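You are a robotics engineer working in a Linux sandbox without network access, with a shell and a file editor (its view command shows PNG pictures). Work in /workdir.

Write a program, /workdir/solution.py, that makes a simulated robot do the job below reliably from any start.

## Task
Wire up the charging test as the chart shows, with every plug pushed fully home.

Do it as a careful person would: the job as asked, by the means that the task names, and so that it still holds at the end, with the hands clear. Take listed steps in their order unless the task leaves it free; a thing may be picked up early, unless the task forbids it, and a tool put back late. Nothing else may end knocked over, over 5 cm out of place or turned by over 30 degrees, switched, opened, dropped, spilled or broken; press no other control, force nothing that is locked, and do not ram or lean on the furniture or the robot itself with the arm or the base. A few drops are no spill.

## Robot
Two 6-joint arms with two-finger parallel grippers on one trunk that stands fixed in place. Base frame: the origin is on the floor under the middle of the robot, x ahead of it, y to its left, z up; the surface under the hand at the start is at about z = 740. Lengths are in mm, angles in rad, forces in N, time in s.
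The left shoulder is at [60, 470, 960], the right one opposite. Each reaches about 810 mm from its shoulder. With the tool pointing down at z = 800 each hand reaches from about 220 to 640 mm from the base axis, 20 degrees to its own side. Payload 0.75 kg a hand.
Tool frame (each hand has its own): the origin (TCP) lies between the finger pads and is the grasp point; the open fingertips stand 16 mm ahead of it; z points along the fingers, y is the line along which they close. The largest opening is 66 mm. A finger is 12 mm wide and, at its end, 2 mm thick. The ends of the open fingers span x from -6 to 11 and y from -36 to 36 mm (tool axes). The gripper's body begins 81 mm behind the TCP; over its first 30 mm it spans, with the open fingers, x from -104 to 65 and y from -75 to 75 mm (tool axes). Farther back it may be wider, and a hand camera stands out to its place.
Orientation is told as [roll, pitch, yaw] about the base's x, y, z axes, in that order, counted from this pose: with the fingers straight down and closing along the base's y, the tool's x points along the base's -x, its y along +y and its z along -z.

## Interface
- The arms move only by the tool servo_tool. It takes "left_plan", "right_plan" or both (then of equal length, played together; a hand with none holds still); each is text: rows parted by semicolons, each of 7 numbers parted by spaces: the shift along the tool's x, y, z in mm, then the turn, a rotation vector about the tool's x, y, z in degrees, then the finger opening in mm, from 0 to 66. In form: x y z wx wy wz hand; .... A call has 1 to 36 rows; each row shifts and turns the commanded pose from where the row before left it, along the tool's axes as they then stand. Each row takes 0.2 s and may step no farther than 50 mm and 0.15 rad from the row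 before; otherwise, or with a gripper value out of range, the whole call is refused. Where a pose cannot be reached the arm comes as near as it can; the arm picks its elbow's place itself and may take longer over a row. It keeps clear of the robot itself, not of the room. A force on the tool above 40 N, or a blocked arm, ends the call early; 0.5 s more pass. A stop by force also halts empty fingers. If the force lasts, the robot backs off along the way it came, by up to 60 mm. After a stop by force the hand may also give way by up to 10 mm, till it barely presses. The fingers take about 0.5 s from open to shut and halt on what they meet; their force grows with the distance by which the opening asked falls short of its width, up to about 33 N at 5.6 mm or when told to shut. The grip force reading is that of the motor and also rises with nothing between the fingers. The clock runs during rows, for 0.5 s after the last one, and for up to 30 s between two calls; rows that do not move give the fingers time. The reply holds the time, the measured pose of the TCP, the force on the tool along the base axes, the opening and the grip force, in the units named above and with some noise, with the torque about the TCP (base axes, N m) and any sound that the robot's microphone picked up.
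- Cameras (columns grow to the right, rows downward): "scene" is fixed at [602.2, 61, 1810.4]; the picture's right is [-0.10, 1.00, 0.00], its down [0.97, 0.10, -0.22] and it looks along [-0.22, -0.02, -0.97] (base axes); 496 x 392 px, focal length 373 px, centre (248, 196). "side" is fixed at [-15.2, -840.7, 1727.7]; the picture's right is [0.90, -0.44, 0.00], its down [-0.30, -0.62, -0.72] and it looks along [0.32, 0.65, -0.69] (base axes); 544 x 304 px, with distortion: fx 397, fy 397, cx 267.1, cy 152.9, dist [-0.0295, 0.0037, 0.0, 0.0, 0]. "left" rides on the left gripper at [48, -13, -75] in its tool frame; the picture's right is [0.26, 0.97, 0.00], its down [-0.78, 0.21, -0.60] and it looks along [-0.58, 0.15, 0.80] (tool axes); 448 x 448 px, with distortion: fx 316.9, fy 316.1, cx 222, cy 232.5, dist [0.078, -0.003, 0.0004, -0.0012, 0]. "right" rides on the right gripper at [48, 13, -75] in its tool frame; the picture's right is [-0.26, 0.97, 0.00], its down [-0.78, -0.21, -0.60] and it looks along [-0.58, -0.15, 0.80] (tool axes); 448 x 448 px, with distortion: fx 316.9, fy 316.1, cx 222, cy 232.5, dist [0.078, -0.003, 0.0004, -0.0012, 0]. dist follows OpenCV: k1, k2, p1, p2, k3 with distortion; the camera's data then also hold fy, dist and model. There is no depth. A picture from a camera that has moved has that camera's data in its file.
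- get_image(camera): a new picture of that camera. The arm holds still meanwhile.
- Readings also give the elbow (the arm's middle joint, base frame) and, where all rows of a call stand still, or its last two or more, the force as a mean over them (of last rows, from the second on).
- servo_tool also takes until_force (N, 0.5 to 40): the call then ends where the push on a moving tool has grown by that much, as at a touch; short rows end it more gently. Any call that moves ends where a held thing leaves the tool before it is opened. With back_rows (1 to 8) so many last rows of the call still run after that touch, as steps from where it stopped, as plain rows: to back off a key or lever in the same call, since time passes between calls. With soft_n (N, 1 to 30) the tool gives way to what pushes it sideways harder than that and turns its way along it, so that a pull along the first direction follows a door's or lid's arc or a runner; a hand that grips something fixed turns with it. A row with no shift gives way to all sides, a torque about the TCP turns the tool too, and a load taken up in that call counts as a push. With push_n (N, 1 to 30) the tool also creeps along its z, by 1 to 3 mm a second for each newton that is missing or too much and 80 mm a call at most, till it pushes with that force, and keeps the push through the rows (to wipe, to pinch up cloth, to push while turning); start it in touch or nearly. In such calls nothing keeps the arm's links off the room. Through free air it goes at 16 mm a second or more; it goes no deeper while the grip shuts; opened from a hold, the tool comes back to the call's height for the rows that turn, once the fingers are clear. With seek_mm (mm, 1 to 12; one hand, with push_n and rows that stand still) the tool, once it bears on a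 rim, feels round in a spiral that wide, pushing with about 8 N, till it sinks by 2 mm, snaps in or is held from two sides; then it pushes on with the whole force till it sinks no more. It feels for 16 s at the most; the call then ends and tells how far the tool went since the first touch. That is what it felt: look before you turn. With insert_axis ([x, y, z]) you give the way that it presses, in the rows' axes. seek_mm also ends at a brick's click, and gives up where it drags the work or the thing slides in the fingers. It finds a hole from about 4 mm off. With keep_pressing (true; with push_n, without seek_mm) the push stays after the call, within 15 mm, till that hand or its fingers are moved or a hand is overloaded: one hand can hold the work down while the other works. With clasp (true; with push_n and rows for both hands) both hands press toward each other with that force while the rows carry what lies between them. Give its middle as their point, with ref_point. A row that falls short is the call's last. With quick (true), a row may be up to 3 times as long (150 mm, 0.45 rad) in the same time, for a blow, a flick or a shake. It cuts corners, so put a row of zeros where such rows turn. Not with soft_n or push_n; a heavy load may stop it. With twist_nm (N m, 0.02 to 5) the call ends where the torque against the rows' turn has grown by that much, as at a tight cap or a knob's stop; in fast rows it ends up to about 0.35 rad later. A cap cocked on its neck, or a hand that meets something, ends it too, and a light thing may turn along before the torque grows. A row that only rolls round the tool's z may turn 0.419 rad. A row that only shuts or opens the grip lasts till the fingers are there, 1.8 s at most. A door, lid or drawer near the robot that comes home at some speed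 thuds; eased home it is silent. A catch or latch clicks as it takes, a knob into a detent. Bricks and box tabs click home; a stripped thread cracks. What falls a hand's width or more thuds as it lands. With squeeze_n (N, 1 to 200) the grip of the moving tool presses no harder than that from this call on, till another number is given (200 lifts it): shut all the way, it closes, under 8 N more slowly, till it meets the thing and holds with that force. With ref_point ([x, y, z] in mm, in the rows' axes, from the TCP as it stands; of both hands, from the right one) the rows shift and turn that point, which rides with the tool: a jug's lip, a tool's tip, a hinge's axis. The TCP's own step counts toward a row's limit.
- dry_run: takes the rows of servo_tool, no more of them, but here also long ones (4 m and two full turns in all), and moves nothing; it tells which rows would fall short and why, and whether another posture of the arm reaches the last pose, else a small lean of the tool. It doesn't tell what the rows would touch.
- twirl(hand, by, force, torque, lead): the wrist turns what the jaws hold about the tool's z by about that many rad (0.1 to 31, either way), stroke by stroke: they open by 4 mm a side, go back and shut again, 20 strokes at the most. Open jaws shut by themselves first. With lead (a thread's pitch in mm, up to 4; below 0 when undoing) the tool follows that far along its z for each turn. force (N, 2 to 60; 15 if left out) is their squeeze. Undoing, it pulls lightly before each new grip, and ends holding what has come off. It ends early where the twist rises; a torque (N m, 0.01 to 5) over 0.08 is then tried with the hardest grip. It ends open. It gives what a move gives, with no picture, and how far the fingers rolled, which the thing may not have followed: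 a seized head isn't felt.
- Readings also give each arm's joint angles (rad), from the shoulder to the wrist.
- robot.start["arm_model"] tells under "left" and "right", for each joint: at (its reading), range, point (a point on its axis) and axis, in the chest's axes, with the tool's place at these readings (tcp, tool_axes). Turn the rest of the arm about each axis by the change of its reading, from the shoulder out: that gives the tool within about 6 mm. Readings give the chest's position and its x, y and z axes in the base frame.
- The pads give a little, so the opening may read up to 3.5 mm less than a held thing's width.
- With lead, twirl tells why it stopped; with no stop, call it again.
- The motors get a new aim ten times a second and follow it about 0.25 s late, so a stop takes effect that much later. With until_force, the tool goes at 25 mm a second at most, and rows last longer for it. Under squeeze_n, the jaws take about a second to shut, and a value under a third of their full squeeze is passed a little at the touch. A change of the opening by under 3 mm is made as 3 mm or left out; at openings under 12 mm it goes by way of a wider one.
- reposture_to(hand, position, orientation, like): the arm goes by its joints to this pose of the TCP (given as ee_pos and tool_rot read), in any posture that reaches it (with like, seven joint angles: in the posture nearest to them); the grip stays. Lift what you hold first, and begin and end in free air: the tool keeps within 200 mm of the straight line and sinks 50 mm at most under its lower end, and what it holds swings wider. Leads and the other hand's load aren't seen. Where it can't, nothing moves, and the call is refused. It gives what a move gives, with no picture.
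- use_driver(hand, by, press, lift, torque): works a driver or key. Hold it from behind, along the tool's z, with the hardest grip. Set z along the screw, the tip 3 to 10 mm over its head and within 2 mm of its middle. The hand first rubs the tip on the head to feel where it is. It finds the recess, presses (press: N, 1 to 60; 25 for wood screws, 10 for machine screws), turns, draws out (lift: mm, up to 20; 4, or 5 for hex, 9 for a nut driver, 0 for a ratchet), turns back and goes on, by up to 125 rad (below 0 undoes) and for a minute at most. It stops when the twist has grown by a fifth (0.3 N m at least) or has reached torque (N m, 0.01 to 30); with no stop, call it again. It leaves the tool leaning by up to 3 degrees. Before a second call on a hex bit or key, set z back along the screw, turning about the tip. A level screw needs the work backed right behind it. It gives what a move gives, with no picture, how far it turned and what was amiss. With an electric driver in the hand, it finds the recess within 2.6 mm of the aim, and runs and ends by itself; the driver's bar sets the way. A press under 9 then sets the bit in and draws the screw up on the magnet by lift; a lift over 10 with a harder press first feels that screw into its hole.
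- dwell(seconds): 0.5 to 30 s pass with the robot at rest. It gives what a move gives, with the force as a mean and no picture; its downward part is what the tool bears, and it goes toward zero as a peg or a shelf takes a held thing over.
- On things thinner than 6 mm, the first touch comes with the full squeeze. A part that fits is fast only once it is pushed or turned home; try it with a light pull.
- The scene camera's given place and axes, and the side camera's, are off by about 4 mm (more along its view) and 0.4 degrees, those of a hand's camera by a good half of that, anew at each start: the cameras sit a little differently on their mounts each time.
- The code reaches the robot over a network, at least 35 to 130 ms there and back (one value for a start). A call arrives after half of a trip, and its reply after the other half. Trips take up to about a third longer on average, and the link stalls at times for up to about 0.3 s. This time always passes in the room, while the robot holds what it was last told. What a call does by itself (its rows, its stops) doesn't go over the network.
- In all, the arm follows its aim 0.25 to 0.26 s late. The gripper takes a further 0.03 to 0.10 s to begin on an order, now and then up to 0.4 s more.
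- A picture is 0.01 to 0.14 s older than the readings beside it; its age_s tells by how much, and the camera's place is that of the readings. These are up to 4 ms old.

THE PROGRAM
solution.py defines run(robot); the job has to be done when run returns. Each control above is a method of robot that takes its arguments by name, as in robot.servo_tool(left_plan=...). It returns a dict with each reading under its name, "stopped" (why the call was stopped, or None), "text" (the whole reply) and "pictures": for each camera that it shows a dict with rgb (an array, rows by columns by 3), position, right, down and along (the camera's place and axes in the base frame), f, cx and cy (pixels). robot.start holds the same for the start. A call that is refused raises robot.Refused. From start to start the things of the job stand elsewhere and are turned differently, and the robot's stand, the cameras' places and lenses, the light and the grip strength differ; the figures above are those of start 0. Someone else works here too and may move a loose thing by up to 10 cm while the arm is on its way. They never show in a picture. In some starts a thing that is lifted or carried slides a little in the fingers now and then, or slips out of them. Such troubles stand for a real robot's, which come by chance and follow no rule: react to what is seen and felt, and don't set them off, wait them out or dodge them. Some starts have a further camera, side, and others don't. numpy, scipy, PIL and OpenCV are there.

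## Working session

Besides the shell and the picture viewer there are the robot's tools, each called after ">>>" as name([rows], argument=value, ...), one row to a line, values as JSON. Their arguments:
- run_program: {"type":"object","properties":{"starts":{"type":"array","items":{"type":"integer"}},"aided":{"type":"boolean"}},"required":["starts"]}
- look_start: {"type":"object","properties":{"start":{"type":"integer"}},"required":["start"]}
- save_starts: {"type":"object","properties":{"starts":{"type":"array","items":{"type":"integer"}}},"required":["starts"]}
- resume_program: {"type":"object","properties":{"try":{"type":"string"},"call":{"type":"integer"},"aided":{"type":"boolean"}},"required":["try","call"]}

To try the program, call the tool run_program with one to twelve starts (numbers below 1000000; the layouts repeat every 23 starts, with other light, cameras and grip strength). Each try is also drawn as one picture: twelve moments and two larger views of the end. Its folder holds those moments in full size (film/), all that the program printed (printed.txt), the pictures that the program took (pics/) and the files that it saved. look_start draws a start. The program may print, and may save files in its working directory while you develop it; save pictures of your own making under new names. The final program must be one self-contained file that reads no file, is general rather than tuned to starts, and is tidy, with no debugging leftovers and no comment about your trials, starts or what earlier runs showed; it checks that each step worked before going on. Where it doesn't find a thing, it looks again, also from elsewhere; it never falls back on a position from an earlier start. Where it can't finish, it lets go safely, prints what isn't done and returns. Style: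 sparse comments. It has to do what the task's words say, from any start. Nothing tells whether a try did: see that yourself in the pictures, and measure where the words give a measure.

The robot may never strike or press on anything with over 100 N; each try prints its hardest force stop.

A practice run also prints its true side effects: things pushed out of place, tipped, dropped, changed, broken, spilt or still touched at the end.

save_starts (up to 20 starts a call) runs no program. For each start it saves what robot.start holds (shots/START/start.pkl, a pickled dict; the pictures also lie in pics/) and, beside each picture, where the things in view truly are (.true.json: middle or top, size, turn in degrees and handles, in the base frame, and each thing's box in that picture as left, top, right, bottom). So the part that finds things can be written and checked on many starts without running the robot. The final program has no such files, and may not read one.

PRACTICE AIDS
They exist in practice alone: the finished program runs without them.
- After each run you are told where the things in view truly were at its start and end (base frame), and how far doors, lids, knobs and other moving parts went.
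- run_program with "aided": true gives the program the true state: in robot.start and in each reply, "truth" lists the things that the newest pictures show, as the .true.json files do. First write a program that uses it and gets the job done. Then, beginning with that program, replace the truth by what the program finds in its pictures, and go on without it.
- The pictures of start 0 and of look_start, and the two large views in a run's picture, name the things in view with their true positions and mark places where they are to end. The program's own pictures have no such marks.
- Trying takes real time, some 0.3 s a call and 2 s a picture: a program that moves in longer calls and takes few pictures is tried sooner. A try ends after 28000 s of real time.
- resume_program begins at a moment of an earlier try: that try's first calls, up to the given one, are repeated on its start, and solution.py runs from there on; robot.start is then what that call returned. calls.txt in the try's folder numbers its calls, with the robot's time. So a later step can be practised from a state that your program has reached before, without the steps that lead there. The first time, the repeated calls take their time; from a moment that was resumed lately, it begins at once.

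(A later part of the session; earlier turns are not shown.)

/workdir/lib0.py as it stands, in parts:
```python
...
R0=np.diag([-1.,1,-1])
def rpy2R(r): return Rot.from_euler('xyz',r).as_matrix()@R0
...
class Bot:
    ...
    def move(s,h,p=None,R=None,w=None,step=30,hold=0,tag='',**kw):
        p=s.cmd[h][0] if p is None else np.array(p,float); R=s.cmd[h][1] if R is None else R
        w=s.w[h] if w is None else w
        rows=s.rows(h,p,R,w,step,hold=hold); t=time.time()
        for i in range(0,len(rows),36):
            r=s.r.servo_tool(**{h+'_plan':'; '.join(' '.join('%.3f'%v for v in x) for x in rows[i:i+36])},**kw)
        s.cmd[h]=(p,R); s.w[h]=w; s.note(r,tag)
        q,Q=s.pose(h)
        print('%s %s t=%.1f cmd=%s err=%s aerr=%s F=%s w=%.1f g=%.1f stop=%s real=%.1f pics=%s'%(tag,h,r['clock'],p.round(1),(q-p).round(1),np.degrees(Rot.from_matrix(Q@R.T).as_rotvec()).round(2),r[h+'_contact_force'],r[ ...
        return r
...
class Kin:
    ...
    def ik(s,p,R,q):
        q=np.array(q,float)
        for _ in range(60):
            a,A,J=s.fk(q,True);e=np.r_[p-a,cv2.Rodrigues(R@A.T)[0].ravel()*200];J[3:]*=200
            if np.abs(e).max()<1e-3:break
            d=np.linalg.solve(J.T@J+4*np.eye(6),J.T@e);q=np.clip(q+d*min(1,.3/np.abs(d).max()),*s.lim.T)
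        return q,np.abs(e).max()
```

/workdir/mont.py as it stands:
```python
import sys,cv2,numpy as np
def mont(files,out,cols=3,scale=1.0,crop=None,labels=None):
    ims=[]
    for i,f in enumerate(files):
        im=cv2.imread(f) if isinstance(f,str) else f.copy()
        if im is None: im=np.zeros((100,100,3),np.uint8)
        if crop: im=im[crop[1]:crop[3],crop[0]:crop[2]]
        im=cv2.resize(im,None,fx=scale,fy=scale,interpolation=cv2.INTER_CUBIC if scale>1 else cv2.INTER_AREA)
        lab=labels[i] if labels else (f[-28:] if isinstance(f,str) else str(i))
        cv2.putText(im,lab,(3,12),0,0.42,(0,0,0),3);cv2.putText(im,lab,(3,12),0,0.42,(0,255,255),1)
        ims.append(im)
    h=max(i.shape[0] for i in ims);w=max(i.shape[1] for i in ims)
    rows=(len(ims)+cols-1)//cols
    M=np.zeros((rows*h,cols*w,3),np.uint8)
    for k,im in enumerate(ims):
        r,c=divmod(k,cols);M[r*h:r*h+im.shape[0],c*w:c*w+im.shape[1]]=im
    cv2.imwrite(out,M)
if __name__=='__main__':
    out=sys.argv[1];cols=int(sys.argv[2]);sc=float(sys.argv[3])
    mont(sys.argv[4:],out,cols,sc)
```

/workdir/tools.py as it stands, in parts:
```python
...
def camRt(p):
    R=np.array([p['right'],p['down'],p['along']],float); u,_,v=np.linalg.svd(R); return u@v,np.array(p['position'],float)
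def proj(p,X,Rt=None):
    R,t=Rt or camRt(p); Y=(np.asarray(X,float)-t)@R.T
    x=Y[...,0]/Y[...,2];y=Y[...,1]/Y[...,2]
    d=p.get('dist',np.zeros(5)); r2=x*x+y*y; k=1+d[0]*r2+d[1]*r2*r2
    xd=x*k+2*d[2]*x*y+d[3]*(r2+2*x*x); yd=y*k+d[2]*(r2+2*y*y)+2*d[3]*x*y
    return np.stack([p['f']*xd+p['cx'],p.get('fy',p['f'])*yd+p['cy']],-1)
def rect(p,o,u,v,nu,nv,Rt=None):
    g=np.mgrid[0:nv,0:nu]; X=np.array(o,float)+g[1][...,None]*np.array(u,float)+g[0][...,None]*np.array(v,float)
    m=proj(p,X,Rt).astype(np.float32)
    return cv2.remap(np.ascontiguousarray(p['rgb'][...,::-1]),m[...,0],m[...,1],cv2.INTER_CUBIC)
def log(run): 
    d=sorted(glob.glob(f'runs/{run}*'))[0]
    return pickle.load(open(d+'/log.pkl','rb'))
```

>>> run_program(starts=[0,2,7], aided=true)

```text
start 0: the program ran to its end; ended at 252 s after 354 calls; force stops 0; side effects: none; picture: runs/004_start0/film.png
truly, at the start (base frame, mm): charging lead middle [366.0, 351.0, 742.0]; wide plug middle [466.0, 376.0, 744.0], turned -106.0 degrees; narrow plug middle [437.0, 277.0, 744.0], turned -106.0 degrees; charging lead middle [367.0, -25.0, 742.0]; wide plug middle [398.0, 66.0, 744.0], turned -56.0 degrees; narrow plug middle [477.0, -9.0, 744.0], turned -54.0 degrees; charging lead middle [376.0, -16.0, 743.0]; wide plug middle [466.0, 36.0, 744.0], turned -92.0 degrees; narrow plug middle [463.0, -69.0, 744.0], turned -88.0 degrees; charging lead middle [274.0, -347.0, 741.0]; wide plug middle [336.0, -265.0, 744.0], turned -68.0 degrees; narrow plug middle [376.0, -361.0, 744.0], turned -68.0 degrees; power lead middle [357.0, -157.0, 742.0]; round plug middle [457.0, -130.0, 745.0], turned -105.0 degrees; round plug middle [431.0, -230.0, 745.0], turned -105.0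 degrees; cased phone middle [611.0, 163.0, 776.0], turned -90.0 degrees
truly, at the end (base frame, mm): charging lead middle [366.0, 351.0, 742.0]; wide plug middle [466.0, 376.0, 744.0], turned -106.0 degrees; narrow plug middle [437.0, 277.0, 744.0], turned -106.0 degrees; charging lead middle [367.0, -25.0, 742.0]; wide plug middle [398.0, 66.0, 744.0], turned -56.0 degrees; narrow plug middle [477.0, -9.0, 744.0], turned -54.0 degrees; charging lead middle [376.0, -16.0, 743.0]; wide plug middle [466.0, 36.0, 744.0], turned -92.0 degrees; narrow plug middle [463.0, -69.0, 744.0], turned -88.0 degrees; charging lead middle [274.0, -347.0, 741.0]; wide plug middle [336.0, -265.0, 744.0], turned -68.0 degrees; narrow plug middle [376.0, -361.0, 744.0], turned -68.0 degrees; power lead middle [357.0, -157.0, 742.0]; round plug middle [457.0, -130.0, 745.0], turned -105.0 degrees; round plug middle [431.0, -230.0, 745.0], turned -105.0 degrees; cased phone middle [598.0, -318.0, 776.0], turned -90.0 degrees
] err=[ 0.5  0.7 -0.2] aerr=[0.22 0.18 0.07] F=[1.0, 1.7, 1.0] w=66.1 g=0.1 stop=None real=0.6 pics=[]
pic right frp 333 real 0.5
fr5 right t=238.7 cmd=[ 467. -100.  830.] err=[ 0.3 -0.1 -0.3] aerr=[-0.15  0.18  0.19] F=[0.0, -0.7, 0.6] w=66.1 g=0.0 stop=None real=0.5 pics=[]
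fr5 right t=239.4 cmd=[ 467. -100.  830.] err=[ 0.3 -0.2 -0.3] aerr=[-0.26  0.17  0.13] F=[1.3, 0.6, 1.6] w=66.1 g=0.0 stop=None real=0.6 pics=[]
pic right frp 336 real 0.6
fr5 right t=240.2 cmd=[ 467. -100.  830.] err=[ 0.3  0.  -0.4] aerr=[-0.1   0.25  0.06] F=[1.7, 0.8, 0.1] w=66.1 g=0.0 stop=None real=0.6 pics=[]
fr5 right t=241.0 cmd=[ 467. -100.  830.] err=[ 0.1 -0.2 -0.5] aerr=[-0.12  0.33  0.07] F=[-2.0, -2.6, 1.1] w=66.1 g=0.0 stop=None real=0.6 pics=[]
pic right frp 339 real 0.6
fr5 right t=241.7 cmd=[ 467. -100.  830.] err=[ 0.1 -0.2 -0.5] aerr=[ 0.29  0.23 -0.3 ] F=[-1.8, -2.8, 0.2] w=66.1 g=0.0 stop=None real=0.5 pics=[]
fr5 right t=242.7 cmd=[ 467. -100.  830.] err=[ 0.2 -0.1 -0.5] aerr=[ 0.27  0.26 -0.35] F=[-1.2, 0.3, 1.1] w=66.1 g=0.0 stop=None real=0.7 pics=[]
pic right frp 342 real 0.6
fr5 right t=243.5 cmd=[ 467. -100.  830.] err=[ 0.2 -0.2 -0.5] aerr=[ 0.29  0.28 -0.36] F=[-1.1, -1.3, 1.7] w=66.1 g=0.1 stop=None real=0.9 pics=[]
fr5 right t=244.2 cmd=[ 467. -100.  830.] err=[ 0.2 -0.6 -0.5] aerr=[ 0.13  0.29 -0.52] F=[-0.1, 0.0, 0.8] w=66.1 g=0.0 stop=None real=0.9 pics=[]
pic right frp 345 real 0.7
fr5 right t=245.0 cmd=[ 467. -100.  830.] err=[ 0.3 -0.5 -0.5] aerr=[ 0.24  0.23 -0.57] F=[-0.2, -0.7, 0.9] w=66.1 g=0.0 stop=None real=0.8 pics=[]
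fr5 right t=245.8 cmd=[ 467. -100.  830.] err=[ 0.2 -0.6 -0.6] aerr=[ 0.35  0.17 -0.63] F=[-0.9, -1.5, 1.5] w=66.1 g=0.0 stop=None real=0.7 pics=[]
fr5 right t=246.5 cmd=[ 467. -100.  830.] err=[ 0.2 -0.6 -0.6] aerr=[ 0.41  0.27 -0.83] F=[-0.5, -1.8, -0.1] w=66.1 g=0.1 stop=None real=0.5 pics=[]
pic right frp 349 real 0.6
fr5 right t=247.3 cmd=[ 467. -100.  830.] err=[ 0.2 -0.6 -0.6] aerr=[-0.14  0.27 -0.17] F=[-2.3, -1.4, -0.1] w=66.1 g=0.1 stop=None real=0.9 pics=[]
fr5 right t=248.1 cmd=[ 467. -100.  830.] err=[ 0.3 -0.2 -0.6] aerr=[-0.29  0.28  0.25] F=[0.2, 0.1, 0.7] w=66.1 g=0.1 stop=None real=0.8 pics=[]
fr5 right t=248.9 cmd=[ 467. -100.  830.] err=[ 0.1 -0.6 -0.8] aerr=[-0.44  0.29  0.21] F=[-1.6, -3.4, 0.3] w=66.1 g=0.1 stop=None real=0.7 pics=[]
pic right frp 353 real 0.6
 right t=251.7 cmd=[ 330. -350.  980.] err=[ 0.6  2.  -3. ] aerr=[ 0.51  0.03 -0.2 ] F=[4.5, 3.1, 1.2] w=66.1 g=0.0 stop=None real=2.7 pics=[]

start 2: the program ran to its end; ended at 275 s after 352 calls; force stops 0; side effects: none; picture: runs/004_start2/film.png
truly, at the start (base frame, mm): charging lead middle [308.0, 303.0, 743.0]; wide plug middle [409.0, 324.0, 744.0], turned -109.0 degrees; narrow plug middle [375.0, 225.0, 745.0], turned -109.0 degrees; charging lead middle [371.0, 202.0, 742.0]; wide plug middle [466.0, 242.0, 744.0], turned -98.0 degrees; narrow plug middle [452.0, 139.0, 744.0], turned -98.0 degrees; charging lead middle [326.0, 53.0, 742.0]; wide plug middle [429.0, 55.0, 744.0], turned -119.0 degrees; narrow plug middle [378.0, -36.0, 744.0], turned -119.0 degrees; charging lead middle [295.0, -452.0, 742.0]; wide plug middle [352.0, -366.0, 744.0], turned -64.0 degrees; narrow plug middle [398.0, -460.0, 744.0], turned -64.0 degrees; power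 lead middle [299.0, -252.0, 742.0]; round plug middle [350.0, -162.0, 745.0], turned -59.0 degrees; round plug middle [403.0, -252.0, 745.0], turned -59.0 degrees; cased phone middle [561.0, 113.0, 776.0], turned -90.0 degrees
truly, at the end (base frame, mm): charging lead middle [308.0, 303.0, 743.0]; wide plug middle [409.0, 324.0, 744.0], turned -109.0 degrees; narrow plug middle [375.0, 225.0, 745.0], turned -109.0 degrees; charging lead middle [371.0, 202.0, 742.0]; wide plug middle [466.0, 242.0, 744.0], turned -98.0 degrees; narrow plug middle [452.0, 139.0, 744.0], turned -98.0 degrees; charging lead middle [326.0, 53.0, 742.0]; wide plug middle [429.0, 55.0, 744.0], turned -119.0 degrees; narrow plug middle [378.0, -36.0, 744.0], turned -119.0 degrees; charging lead middle [295.0, -452.0, 742.0]; wide plug middle [352.0, -366.0, 744.0], turned -64.0 degrees; narrow plug middle [398.0, -460.0, 744.0], turned -64.0 degrees; power lead middle [299.0, -252.0, 742.0]; round plug middle [350.0, -162.0, 745.0], turned -59.0 degrees; round plug middle [403.0, -252.0, 745.0], turned -59.0 degrees; cased phone middle [561.0, -368.0, 776.0], turned -90.0 degrees
.] err=[ 0.3  3.  -1.1] aerr=[0.09 0.18 0.02] F=[0.3, -0.2, 1.2] w=66.0 g=0.0 stop=None real=0.5 pics=[]
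pic right frp 331 real 0.7
fr5 right t=260.0 cmd=[ 417. -100.  830.] err=[ 0.4  1.8 -0.9] aerr=[-0.55  0.12  0.26] F=[-1.5, -2.2, 1.2] w=66.0 g=0.1 stop=None real=0.8 pics=[]
fr5 right t=260.8 cmd=[ 417. -100.  830.] err=[ 0.5  1.9 -0.8] aerr=[-0.31  0.05  0.09] F=[-1.1, -2.6, 2.7] w=66.0 g=0.0 stop=None real=0.6 pics=[]
pic right frp 334 real 0.8
fr5 right t=261.8 cmd=[ 417. -100.  830.] err=[ 0.6  2.3 -0.8] aerr=[-0.12  0.02  0.06] F=[-1.6, -1.7, -0.1] w=66.0 g=0.1 stop=None real=0.5 pics=[]
fr5 right t=262.6 cmd=[ 417. -100.  830.] err=[ 0.1  2.  -1.2] aerr=[-0.57  0.25  0.39] F=[-1.0, -0.5, 0.2] w=66.0 g=0.1 stop=None real=0.6 pics=[]
pic right frp 337 real 0.7
fr5 right t=263.6 cmd=[ 417. -100.  830.] err=[ 0.7  2.2 -0.7] aerr=[-0.03  0.07 -0.16] F=[-0.3, -0.4, 0.5] w=66.0 g=0.1 stop=None real=0.8 pics=[]
fr5 right t=264.4 cmd=[ 417. -100.  830.] err=[ 0.6  2.1 -0.8] aerr=[ 0.26  0.03 -0.52] F=[0.0, -1.0, 1.0] w=66.0 g=0.1 stop=None real=0.8 pics=[]
pic right frp 340 real 0.9
fr5 right t=265.4 cmd=[ 417. -100.  830.] err=[ 1.4  2.6 -0.3] aerr=[ 0.45 -0.13 -0.5 ] F=[0.8, 1.4, 0.3] w=66.0 g=0.1 stop=None real=0.9 pics=[]
fr5 right t=266.3 cmd=[ 417. -100.  830.] err=[ 0.9  2.5 -0.7] aerr=[ 0.31  0.01 -0.43] F=[0.3, 0.4, -0.3] w=66.0 g=0.1 stop=None real=1.0 pics=[]
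pic right frp 343 real 0.7
fr5 right t=267.2 cmd=[ 417. -100.  830.] err=[ 0.7  1.8 -0.9] aerr=[ 0.07  0.12 -0.49] F=[0.0, 0.5, 0.1] w=66.0 g=0.1 stop=None real=0.7 pics=[]
fr5 right t=268.1 cmd=[ 417. -100.  830.] err=[ 1.5  2.5 -0.3] aerr=[ 0.41 -0.23 -0.53] F=[0.8, 1.3, 0.5] w=66.0 g=0.1 stop=None real=0.6 pics=[]
fr5 right t=268.9 cmd=[ 417. -100.  830.] err=[ 0.6  2.2 -0.9] aerr=[ 0.34 -0.02 -0.62] F=[1.4, -0.6, 0.5] w=66.0 g=0.2 stop=None real=0.7 pics=[]
pic right frp 347 real 0.7
fr5 right t=270.0 cmd=[ 417. -100.  830.] err=[ 0.5  1.8 -1. ] aerr=[-0.17  0.09  0.02] F=[-0.2, -0.2, 0.4] w=66.0 g=0.1 stop=None real=0.8 pics=[]
fr5 right t=270.9 cmd=[ 417. -100.  830.] err=[ 0.8  1.9 -0.7] aerr=[-0.45 -0.12  0.27] F=[0.6, 1.4, -0.2] w=66.0 g=0.0 stop=None real=1.0 pics=[]
fr5 right t=271.8 cmd=[ 417. -100.  830.] err=[ 0.3  2.1 -1.2] aerr=[-0.13  0.06  0.  ] F=[-1.3, -0.7, 0.1] w=66.0 g=0.0 stop=None real=1.1 pics=[]
pic right frp 351 real 0.7
 right t=274.9 cmd=[ 330. -350.  980.] err=[-0.2  4.3 -1.7] aerr=[ 0.62 -0.14 -0.18] F=[2.6, 3.5, 0.7] w=66.0 g=0.1 stop=None real=2.8 pics=[]

start 7: the program ran to its end; ended at 265 s after 352 calls; force stops 0; side effects: none; picture: runs/004_start7/film.png
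truly, at the start (base frame, mm): charging lead middle [403.0, 350.0, 742.0]; wide plug middle [475.0, 424.0, 744.0], turned -75.0 degrees; narrow plug middle [502.0, 324.0, 744.0], turned -75.0 degrees; charging lead middle [322.0, 160.0, 742.0]; wide plug middle [400.0, 227.0, 744.0], turned -80.0 degrees; narrow plug middle [418.0, 124.0, 744.0], turned -80.0 degrees; charging lead middle [321.0, 23.0, 742.0]; wide plug middle [407.0, 79.0, 744.0], turned -88.0 degrees; narrow plug middle [411.0, -25.0, 744.0], turned -88.0 degrees; charging lead middle [284.0, -214.0, 742.0]; wide plug middle [386.0, -224.0, 745.0], turned -126.0 degrees; narrow plug middle [325.0, -308.0, 744.0], turned -126.0 degrees; power lead middle [304.0, -161.0, 743.0]; round plug middle [355.0, -71.0, 745.0], turned -60.0 degrees; round plug middle [408.0, -160.0, 745.0], turned -60.0 degrees; cased phone middle [611.0, 213.0, 776.0], turned -90.0 degrees
truly, at the end (base frame, mm): charging lead middle [403.0, 350.0, 742.0]; wide plug middle [475.0, 424.0, 744.0], turned -75.0 degrees; narrow plug middle [502.0, 324.0, 744.0], turned -75.0 degrees; charging lead middle [322.0, 160.0, 742.0]; wide plug middle [400.0, 227.0, 744.0], turned -80.0 degrees; narrow plug middle [418.0, 124.0, 744.0], turned -80.0 degrees; charging lead middle [321.0, 23.0, 742.0]; wide plug middle [407.0, 79.0, 744.0], turned -88.0 degrees; narrow plug middle [411.0, -25.0, 744.0], turned -88.0 degrees; charging lead middle [284.0, -214.0, 742.0]; wide plug middle [386.0, -224.0, 745.0], turned -126.0 degrees; narrow plug middle [325.0, -308.0, 744.0], turned -126.0 degrees; power lead middle [304.0, -161.0, 743.0]; round plug middle [355.0, -71.0, 745.0], turned -60.0 degrees; round plug middle [408.0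, -160.0, 745.0], turned -60.0 degrees; cased phone middle [611.0, 305.0, 776.0], turned -90.0 degrees
 right t=249.8 cmd=[ 467. -100.  830.] err=[0.2 1.2 0.2] aerr=[0.4  0.18 0.22] F=[-0.3, 0.7, -0.8] w=66.0 g=0.0 stop=None real=0.7 pics=[]
pic right frp 331 real 0.8
fr5 right t=250.9 cmd=[ 467. -100.  830.] err=[0.6 0.2 0.1] aerr=[0.15 0.06 0.27] F=[-0.4, -0.4, 1.4] w=66.0 g=0.0 stop=None real=0.5 pics=[]
fr5 right t=251.7 cmd=[ 467. -100.  830.] err=[1.  0.9 0.7] aerr=[ 0.21 -0.02  0.3 ] F=[1.5, 2.1, 0.6] w=66.0 g=0.0 stop=None real=0.8 pics=[]
pic right frp 334 real 0.7
fr5 right t=252.6 cmd=[ 467. -100.  830.] err=[1.2 0.8 0.8] aerr=[ 0.4  -0.18  0.1 ] F=[-0.3, 0.2, -0.1] w=66.0 g=0.0 stop=None real=0.8 pics=[]
fr5 right t=253.4 cmd=[ 467. -100.  830.] err=[0.8 0.6 0.4] aerr=[0.12 0.03 0.52] F=[0.9, -0.2, 1.0] w=66.0 g=0.0 stop=None real=0.7 pics=[]
pic right frp 337 real 0.7
fr5 right t=254.3 cmd=[ 467. -100.  830.] err=[0.9 0.  0.5] aerr=[ 0.41 -0.07 -0.07] F=[-1.2, -1.9, 0.3] w=66.0 g=0.0 stop=None real=0.6 pics=[]
fr5 right t=255.2 cmd=[ 467. -100.  830.] err=[1.2 1.  0.6] aerr=[ 0.86 -0.17 -0.35] F=[0.9, 1.8, 0.4] w=66.0 g=0.0 stop=None real=0.7 pics=[]
pic right frp 340 real 0.7
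fr5 right t=256.1 cmd=[ 467. -100.  830.] err=[0.9 1.  0.3] aerr=[ 0.76 -0.02 -0.13] F=[0.4, 1.0, 0.4] w=66.0 g=0.1 stop=None real=0.8 pics=[]
fr5 right t=256.9 cmd=[ 467. -100.  830.] err=[ 0.3 -0.5 -0.3] aerr=[ 0.4   0.23 -0.36] F=[-3.1, -3.9, 0.6] w=66.0 g=0.1 stop=None real=0.6 pics=[]
pic right frp 343 real 0.7
fr5 right t=257.8 cmd=[ 467. -100.  830.] err=[ 0.3 -0.  -0.3] aerr=[ 0.51  0.18 -0.18] F=[-1.3, -0.3, -0.4] w=66.0 g=0.1 stop=None real=0.6 pics=[]
fr5 right t=258.6 cmd=[ 467. -100.  830.] err=[ 1.2 -0.   0.7] aerr=[ 0.49 -0.11 -0.29] F=[-1.1, 0.4, 1.3] w=66.0 g=0.1 stop=None real=1.1 pics=[]
fr5 right t=259.4 cmd=[ 467. -100.  830.] err=[1.1 0.3 0.6] aerr=[ 0.43 -0.13 -0.08] F=[-2.0, -3.2, 0.0] w=66.0 g=0.0 stop=None real=0.7 pics=[]
pic right frp 347 real 0.7
fr5 right t=260.3 cmd=[ 467. -100.  830.] err=[ 0.8 -0.3  0.4] aerr=[-0.12 -0.02  0.29] F=[-0.8, -1.8, 0.1] w=66.0 g=0.1 stop=None real=0.7 pics=[]
fr5 right t=261.1 cmd=[ 467. -100.  830.] err=[ 1.2 -0.   0.7] aerr=[ 0.12 -0.11  0.06] F=[1.8, 1.4, 0.1] w=66.0 g=0.0 stop=None real=0.8 pics=[]
fr5 right t=262.1 cmd=[ 467. -100.  830.] err=[1.5 0.2 0.8] aerr=[ 0.22 -0.22  0.07] F=[0.9, 0.1, -0.1] w=66.0 g=0.0 stop=None real=0.8 pics=[]
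pic right frp 351 real 0.7
 right t=265.0 cmd=[ 330. -350.  980.] err=[ 3.1  1.6 -1.2] aerr=[ 1.07 -0.2  -0.15] F=[4.0, 2.5, 1.4] w=66.0 g=0.2 stop=None real=2.4 pics=[]
```

```bash
cd /workdir; cat > t2.py <<'EOF'
from tools import *
from lib0 import *
np.set_printoptions(linewidth=200,suppress=True,precision=1)
for run in ('004_start0','004_start2'):
  L=log(run)
  for h in ('left','right'):
    K=Kin(L[0]['arm_model'][h]); prev=None
    rows={}
    for r in L[1:]:
        if 'clock' not in r: continue
        if r['tag'].startswith('fr') and prev is not None and not np.allclose(prev['cmd'][h][1],r['cmd'][h][1]):
            qm=np.array(r[h+'_joint angles'])[K.J]
            qc,_=K.ik(*r['cmd'][h],qm); qe,_=K.ik(np.array(r[h+'_ee_pos']),rpy2R(r[h+'_tool_rot']),qm)
            rows.setdefault(int(r['tag'][2]),[]).append((qc,qe,qm))
        prev=r
    print(run,h)
    for j,v in rows.items():
        v=np.array(v)*1000
        print(j,'cmd',v[:,0,j]-v[-1,0,j]); print('  err',v[:,1,j]-v[:,0,j])
    if run=='004_start0':
        v=np.array(rows[5])*1000; print('others while j5 moves'); print((v[:,1]-v[:,0]).T); print((v[:,1]-v[:,2]).T[:3])
EOF
python3 t2.py
```

```text
004_start0 left
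0 cmd [ 10.  20.  30.  40.  30.  20.  10.   0. -10. -20. -30. -20. -10.   0.]
  err [-4.7  0.7 -3.8 -3.   7.8  4.1  2.9  6.3  2.4  8.6  2.8 -4.1 -4.9 -5.2]
1 cmd [ 10.  20.  30.  40.  30.  20.  10.  -0. -10. -20. -30. -20. -10.   0.]
  err [-5.6 -5.7 -5.1 -2.9  7.8 18.1 18.5 20.5 18.1 22.6 21.5 10.5  0.2 -8.5]
2 cmd [ 10.  20.  30.  40.  30.  20.  10.   0. -10. -20. -30. -20. -10.   0.]
  err [-10.2  -9.4  -4.9  -5.2   4.9   5.8   7.4   3.3   6.8   7.5  10.   -1.2  -8.7 -14.7]
3 cmd [ 15.  30.  45.  60.  45.  30.  15.   0. -15. -30. -45. -30. -15.   0.]
  err [  1.7  -9.3  -4.   -3.8   1.6   7.4  -2.3   0.4   3.8  -1.1   3.4  -2.9   0.2 -12.3]
4 cmd [ 15.  30.  45.  60.  45.  30.  15.  -0. -15. -30. -45. -30. -15.   0.]
  err [-2.2  0.4 -3.2 -4.8 10.3  8.6  6.8  3.6  8.9 -1.6  2.5 -2.4 -1.4 -7.3]
5 cmd [ 15.  30.  45.  60.  45.  30.  15.   0. -15. -30. -45. -30. -15.   0.]
  err [-0.5  8.5 -4.5 -0.8 13.4 13.7 10.8 16.8 19.7 24.5  5.7  3.6 -8.  -3.6]
others while j5 moves
[[-0.7 -1.  -0.  -0.4 -0.5  0.1 -0.2 -0.  -0.4 -0.6  0.1 -0.6 -0.1  0.1]
 [-0.8 -0.8  0.4 -0.3 -0.6  0.6  0.6  0.4 -0.1  0.2  0.5 -0.4  0.8  0.6]
 [-1.8 -1.9 -3.1 -2.3 -2.  -2.7 -3.  -2.4 -1.9 -1.2 -2.4 -0.8 -3.2 -2.1]
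 [-2.4 -6.2  3.3 -2.6 -5.6 -2.4 -5.6 -4.4 -5.8 -9.8  1.2 -3.9  2.4  1.7]
 [-2.5 -0.5  2.8  2.   1.5 -0.6  1.9 -0.4  0.4  2.2  1.7 -1.4  2.7  1.6]
 [-0.5  8.5 -4.5 -0.8 13.4 13.7 10.8 16.8 19.7 24.5  5.7  3.6 -8.  -3.6]]
[[-0.4 -0.7  0.3 -0.1 -0.2  0.4  0.1  0.3 -0.1 -0.2  0.4 -0.3  0.2  0.4]
 [-0.5 -0.5  0.7  0.  -0.3  0.9  0.9  0.7  0.2 -0.5 -0.2 -1.1  0.1 -0.1]
 [ 0.2  0.1 -1.1 -0.3 -0.  -0.7 -1.  -0.5  0.1  0.8 -0.4  1.2 -1.2 -0.1]]
004_start0 right
0 cmd [ 10.  20.  30.  40.  30.  20.  10.   0. -10. -20. -30. -20. -10.   0.]
  err [-6.2 -5.4 -7.6 -7.1  2.5  2.   2.4  1.1  0.8  2.2  5.  -6.6 -4.  -5.1]
1 cmd [ 10.  20.  30.  40.  30.  20.  10.  -0. -10. -20. -30. -20. -10.   0.]
  err [ 5.  -3.8 -4.3 -4.5  4.9 15.4 22.2 23.6 22.3 24.5 24.1 14.1  3.7 -5.8]
2 cmd [ 10.  20.  30.  40.  30.  20.  10.  -0. -10. -20. -30. -20. -10.   0.]
  err [ -6.4 -12.5 -12.3 -11.3  -1.1   3.5   8.9   1.3   3.3   0.4   2.6  -7.9 -10.2 -14.5]
3 cmd [ 15.  30.  45.  60.  45.  30.  15.   0. -15. -30. -45. -30. -15.   0.]
  err [10.  13.5 -2.8 10.1 11.7 16.1 15.1 16.2 12.8 17.8 19.7 12.4 11.9  7.6]
4 cmd [ 15.  30.  45.  60.  45.  30.  15.   0. -15. -30. -45. -30. -15.   0.]
  err [ 2.3 -3.6  1.7 -4.7  3.5  8.   3.1  5.2  2.2  6.7  9.4 -4.2 -3.2 -3.9]
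5 cmd [ 15.  30.  45.  60.  45.  30.  15.   0. -15. -30. -45. -30. -15.   0.]
  err [-10.6 -11.3 -11.2 -13.1   0.7  -0.9  -1.1  -1.9   2.    7.4   6.8  -8.2 -16.1 -16.6]
others while j5 moves
[[ -1.5  -1.   -1.5  -1.7  -1.6  -1.6  -1.9  -1.4  -1.4  -1.3  -1.4  -1.4  -1.8  -1.4]
 [  0.8   1.5   1.5   1.    0.5   1.2   0.9   1.7   1.7   1.2   1.8   1.8   1.7   2. ]
 [ -2.   -3.2  -3.7  -3.   -0.9  -2.6  -2.3  -3.9  -3.4  -1.4  -3.4  -3.4  -3.4  -3.2]
 [  6.    6.4   9.   11.1   6.6   8.6   9.1  10.5   8.3   5.    9.2   9.2   9.4   9.4]
 [ -0.4   2.4   0.9   0.6  -1.5  -0.1  -0.4   4.2   3.1   1.4   3.6   3.6   0.8   3.3]
 [-10.6 -11.3 -11.2 -13.1   0.7  -0.9  -1.1  -1.9   2.    7.4   6.8  -8.2 -16.1 -16.6]]
[[ 0.8  1.3  0.8  0.5  0.6  0.7  0.4  0.8  0.8  0.9  0.9  0.9  0.5  0.9]
 [-0.1  0.6  0.7  0.1 -0.4  0.3  0.   0.8  0.8  0.3 -1.1 -1.1 -1.2 -0.9]
 [ 2.2  0.9 -1.5 -0.8  1.2  1.5  1.9  0.2  0.8  2.8  0.8  0.8  0.8  1. ]]
004_start2 left
0 cmd [ 10.  20.  30.  40.  30.  20.  10.   0. -10. -20. -30. -20. -10.   0.]
  err [-6.8 -7.8 -9.5 -4.6  3.8  4.8  5.3  7.1  4.3  8.5  4.7 -5.1 -5.3 -6.8]
1 cmd [ 10.  20.  30.  40.  30.  20.  10.  -0. -10. -20. -30. -20. -10.   0.]
  err [ 2.3 -3.4 -7.4 -7.9  1.8 11.3 17.7 21.4 18.2 21.2 18.8  7.3 -2.3 -7.4]
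2 cmd [ 10.  20.  30.  40.  30.  20.  10.   0. -10. -20. -30. -20. -10.   0.]
  err [-10.5 -12.3 -11.5 -11.    0.2   3.3   4.5   4.9   0.6  -1.2   2.7  -7.7 -10.6  -6.4]
3 cmd [ 15.  30.  45.  60.  45.  30.  15.   0. -15. -30. -45. -30. -15.   0.]
  err [ 7.9 -2.3 -4.9 10.5  7.6  3.4  5.4  8.9  6.7  4.7 14.6  4.4 -4.8 -4.4]
4 cmd [ 15.  30.  45.  60.  45.  30.  15.   0. -15. -30. -45. -30. -15.   0.]
  err [-0.3 -6.9 -7.2 -5.8  1.5  4.5  7.4  6.1  2.1  7.7  0.5 -5.9 -4.5 -4.3]
5 cmd [ 15.  30.  45.  60.  45.  30.  15.   0. -15. -30. -45. -30. -15.   0.]
  err [-1.5 -4.4 -4.7 -8.1  1.9  7.1  5.6 19.8 10.6  3.4 16.2 -0.2 -6.4  4.4]
004_start2 right
0 cmd [ 10.  20.  30.  40.  30.  20.  10.   0. -10. -20. -30. -20. -10.   0.]
  err [-5.  -4.5 -3.9 -2.5  4.2  2.2  1.2  3.7  3.4  5.9  7.1 -3.1 -5.5 -3.5]
1 cmd [ 10.  20.  30.  40.  30.  20.  10.  -0. -10. -20. -30. -20. -10.   0.]
  err [ 0.6 -1.5 -0.2 -1.6  8.  18.5 25.2 25.8 23.3 28.4 25.3 16.2  5.5  1.1]
2 cmd [ 10.  20.  30.  40.  30.  20.  10.  -0. -10. -20. -30. -20. -10.   0.]
  err [-21.2 -22.3 -21.6 -16.9  -7.3  -5.3  -1.8  -8.1  -1.9  -2.2  -5.7 -16.7 -23.9 -18.4]
3 cmd [ 15.  30.  45.  60.  45.  30.  15.   0. -15. -30. -45. -30. -15.   0.]
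  err [ 6.9 -3.2 14.8  7.3  7.1 21.5 16.1 13.8 14.2  8.9 18.3  8.3  5.5  0.7]
4 cmd [ 15.  30.  45.  60.  45.  30.  15.   0. -15. -30. -45. -30. -15.   0.]
  err [-4.  -1.8  1.2  3.7  9.7  7.8  9.5 11.7  8.5  9.8  6.8 -0.2  1.4  1.7]
5 cmd [ 15.  30.  45.  60.  45.  30.  15.   0. -15. -30. -45. -30. -15.   0.]
  err [-17.9 -10.7  -6.7 -22.   -5.7   4.5   8.7   3.8  -1.7  11.6   8.7  -8.1  -9.6  -5.6]
```

```bash
cd /workdir; cat > t1.py <<'EOF'
from tools import *
from scipy.optimize import least_squares
L=log('003')
P={i:list(r['pictures'].values())[0] for i,r in enumerate(L) if i and r.get('pictures')}
def px(x,y,c,r): return [447-((x-896*c)/2-.25), 447-(168+(y-560*r)/2-.25)]
O=np.array([537,0,740.])
pk={11:[((1180,127),(0,81,36)),((1321,160),(0,41,36)),((1473,198),(0,1,36)),((1097,220),(0,103,0)),((1688,380),(0,-61,0)),((1237,27),(84,103,48))],
 2:[((146,812),(0,255,36)),((355,873),(0,163,36)),((559,933),(0,81,36)),((666,967),(0,41,36)),((782,1005),(0,1,36)),((487,990),(0,103,0)),((525,797),(84,103,48)),((256,917),(0,203,0)),((437,971),(0,123,0))],
 19:[((929,1603),(0,1,36)),((1054,1569),(0,-39,36)),((1279,1514),(0,-121,36)),((1476,1470),(0,-196,36)),((1573,1450),(0,-238,36)),((1197,1616),(0,-83,0)),((1384,1571),(0,-159,0)),((1433,1557),(0,-174,0)),((1624,1513),(0,-260,0)),((1383,1355),(84,-174,48)),((1528,1333),(84,-260,48))]}
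cr={11:(1,0),2:(0,1),19:(1,2)}
ims=[]
for i,v in pk.items():
    p=P[i];R0,t0=camRt(p);uv=np.array([px(*a,*cr[i]) for a,b in v]);X=np.array([b for a,b in v])+O
    Rt=lambda z:(R0@Rot.from_rotvec(z[:3]).as_matrix().T,t0+z[3:])
    s=least_squares(lambda z:(proj(p,X,Rt(z))-uv).ravel(),np.zeros(6),loss='soft_l1')
    print(i,np.degrees(s.x[:3]).round(2),s.x[3:].round(1),s.fun.round(1))
    y0={11:130,2:310,19:20}[i]
    im=rect(p,O+[0,y0,70],[0,-.2,0],[0,0,-.2],1700,400,Rt(s.x))
    for y in range(310,-380,-10):
        c=int((y0-y)/.2); cv2.line(im,(c,0),(c,399 if y%50==0 else 8),(255,0,255),1); cv2.putText(im,str(y),(c+2,395),0,.4,(255,0,255))
    for z in range(0,70,10):
        c=int((70-z)/.2); cv2.line(im,(0,c),(1699,c),(255,0,255),1); cv2.putText(im,str(z),(2,c-2),0,.45,(255,0,255))
    ims.append(im)
cv2.imwrite('v/a.png',np.vstack(ims))
EOF
python3 t1.py
```

```text
11 [-0.52  1.77 -0.61] [-3.  -5.4  3.2] [-1.   0.3 -0.2  0.4  1.3  1.5 -1.  -2.1  0.  -2.5  5.5  0.6]
2 [-1.44  2.95 -1.45] [ 6.2 -0.9  8.5] [-0.8 -0.  -1.2  0.7 -0.   0.  -0.1  0.   0.1  0.2  1.4 -0.2 -0.4  4.3
  0.7 -0.6  0.3 -1.9]
19 [-2.94  1.44  1.69] [13.4  4.1 12.2] [ 0.3  0.5 -0.3 -0.1 -2.5  0.6  2.  -0.3  0.5  0.1 -0.5 -0.9 -3.5  1.3
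  3.  -1.4 -0.9 -1.1  6.3 -0.1 -0.   3.7]
```

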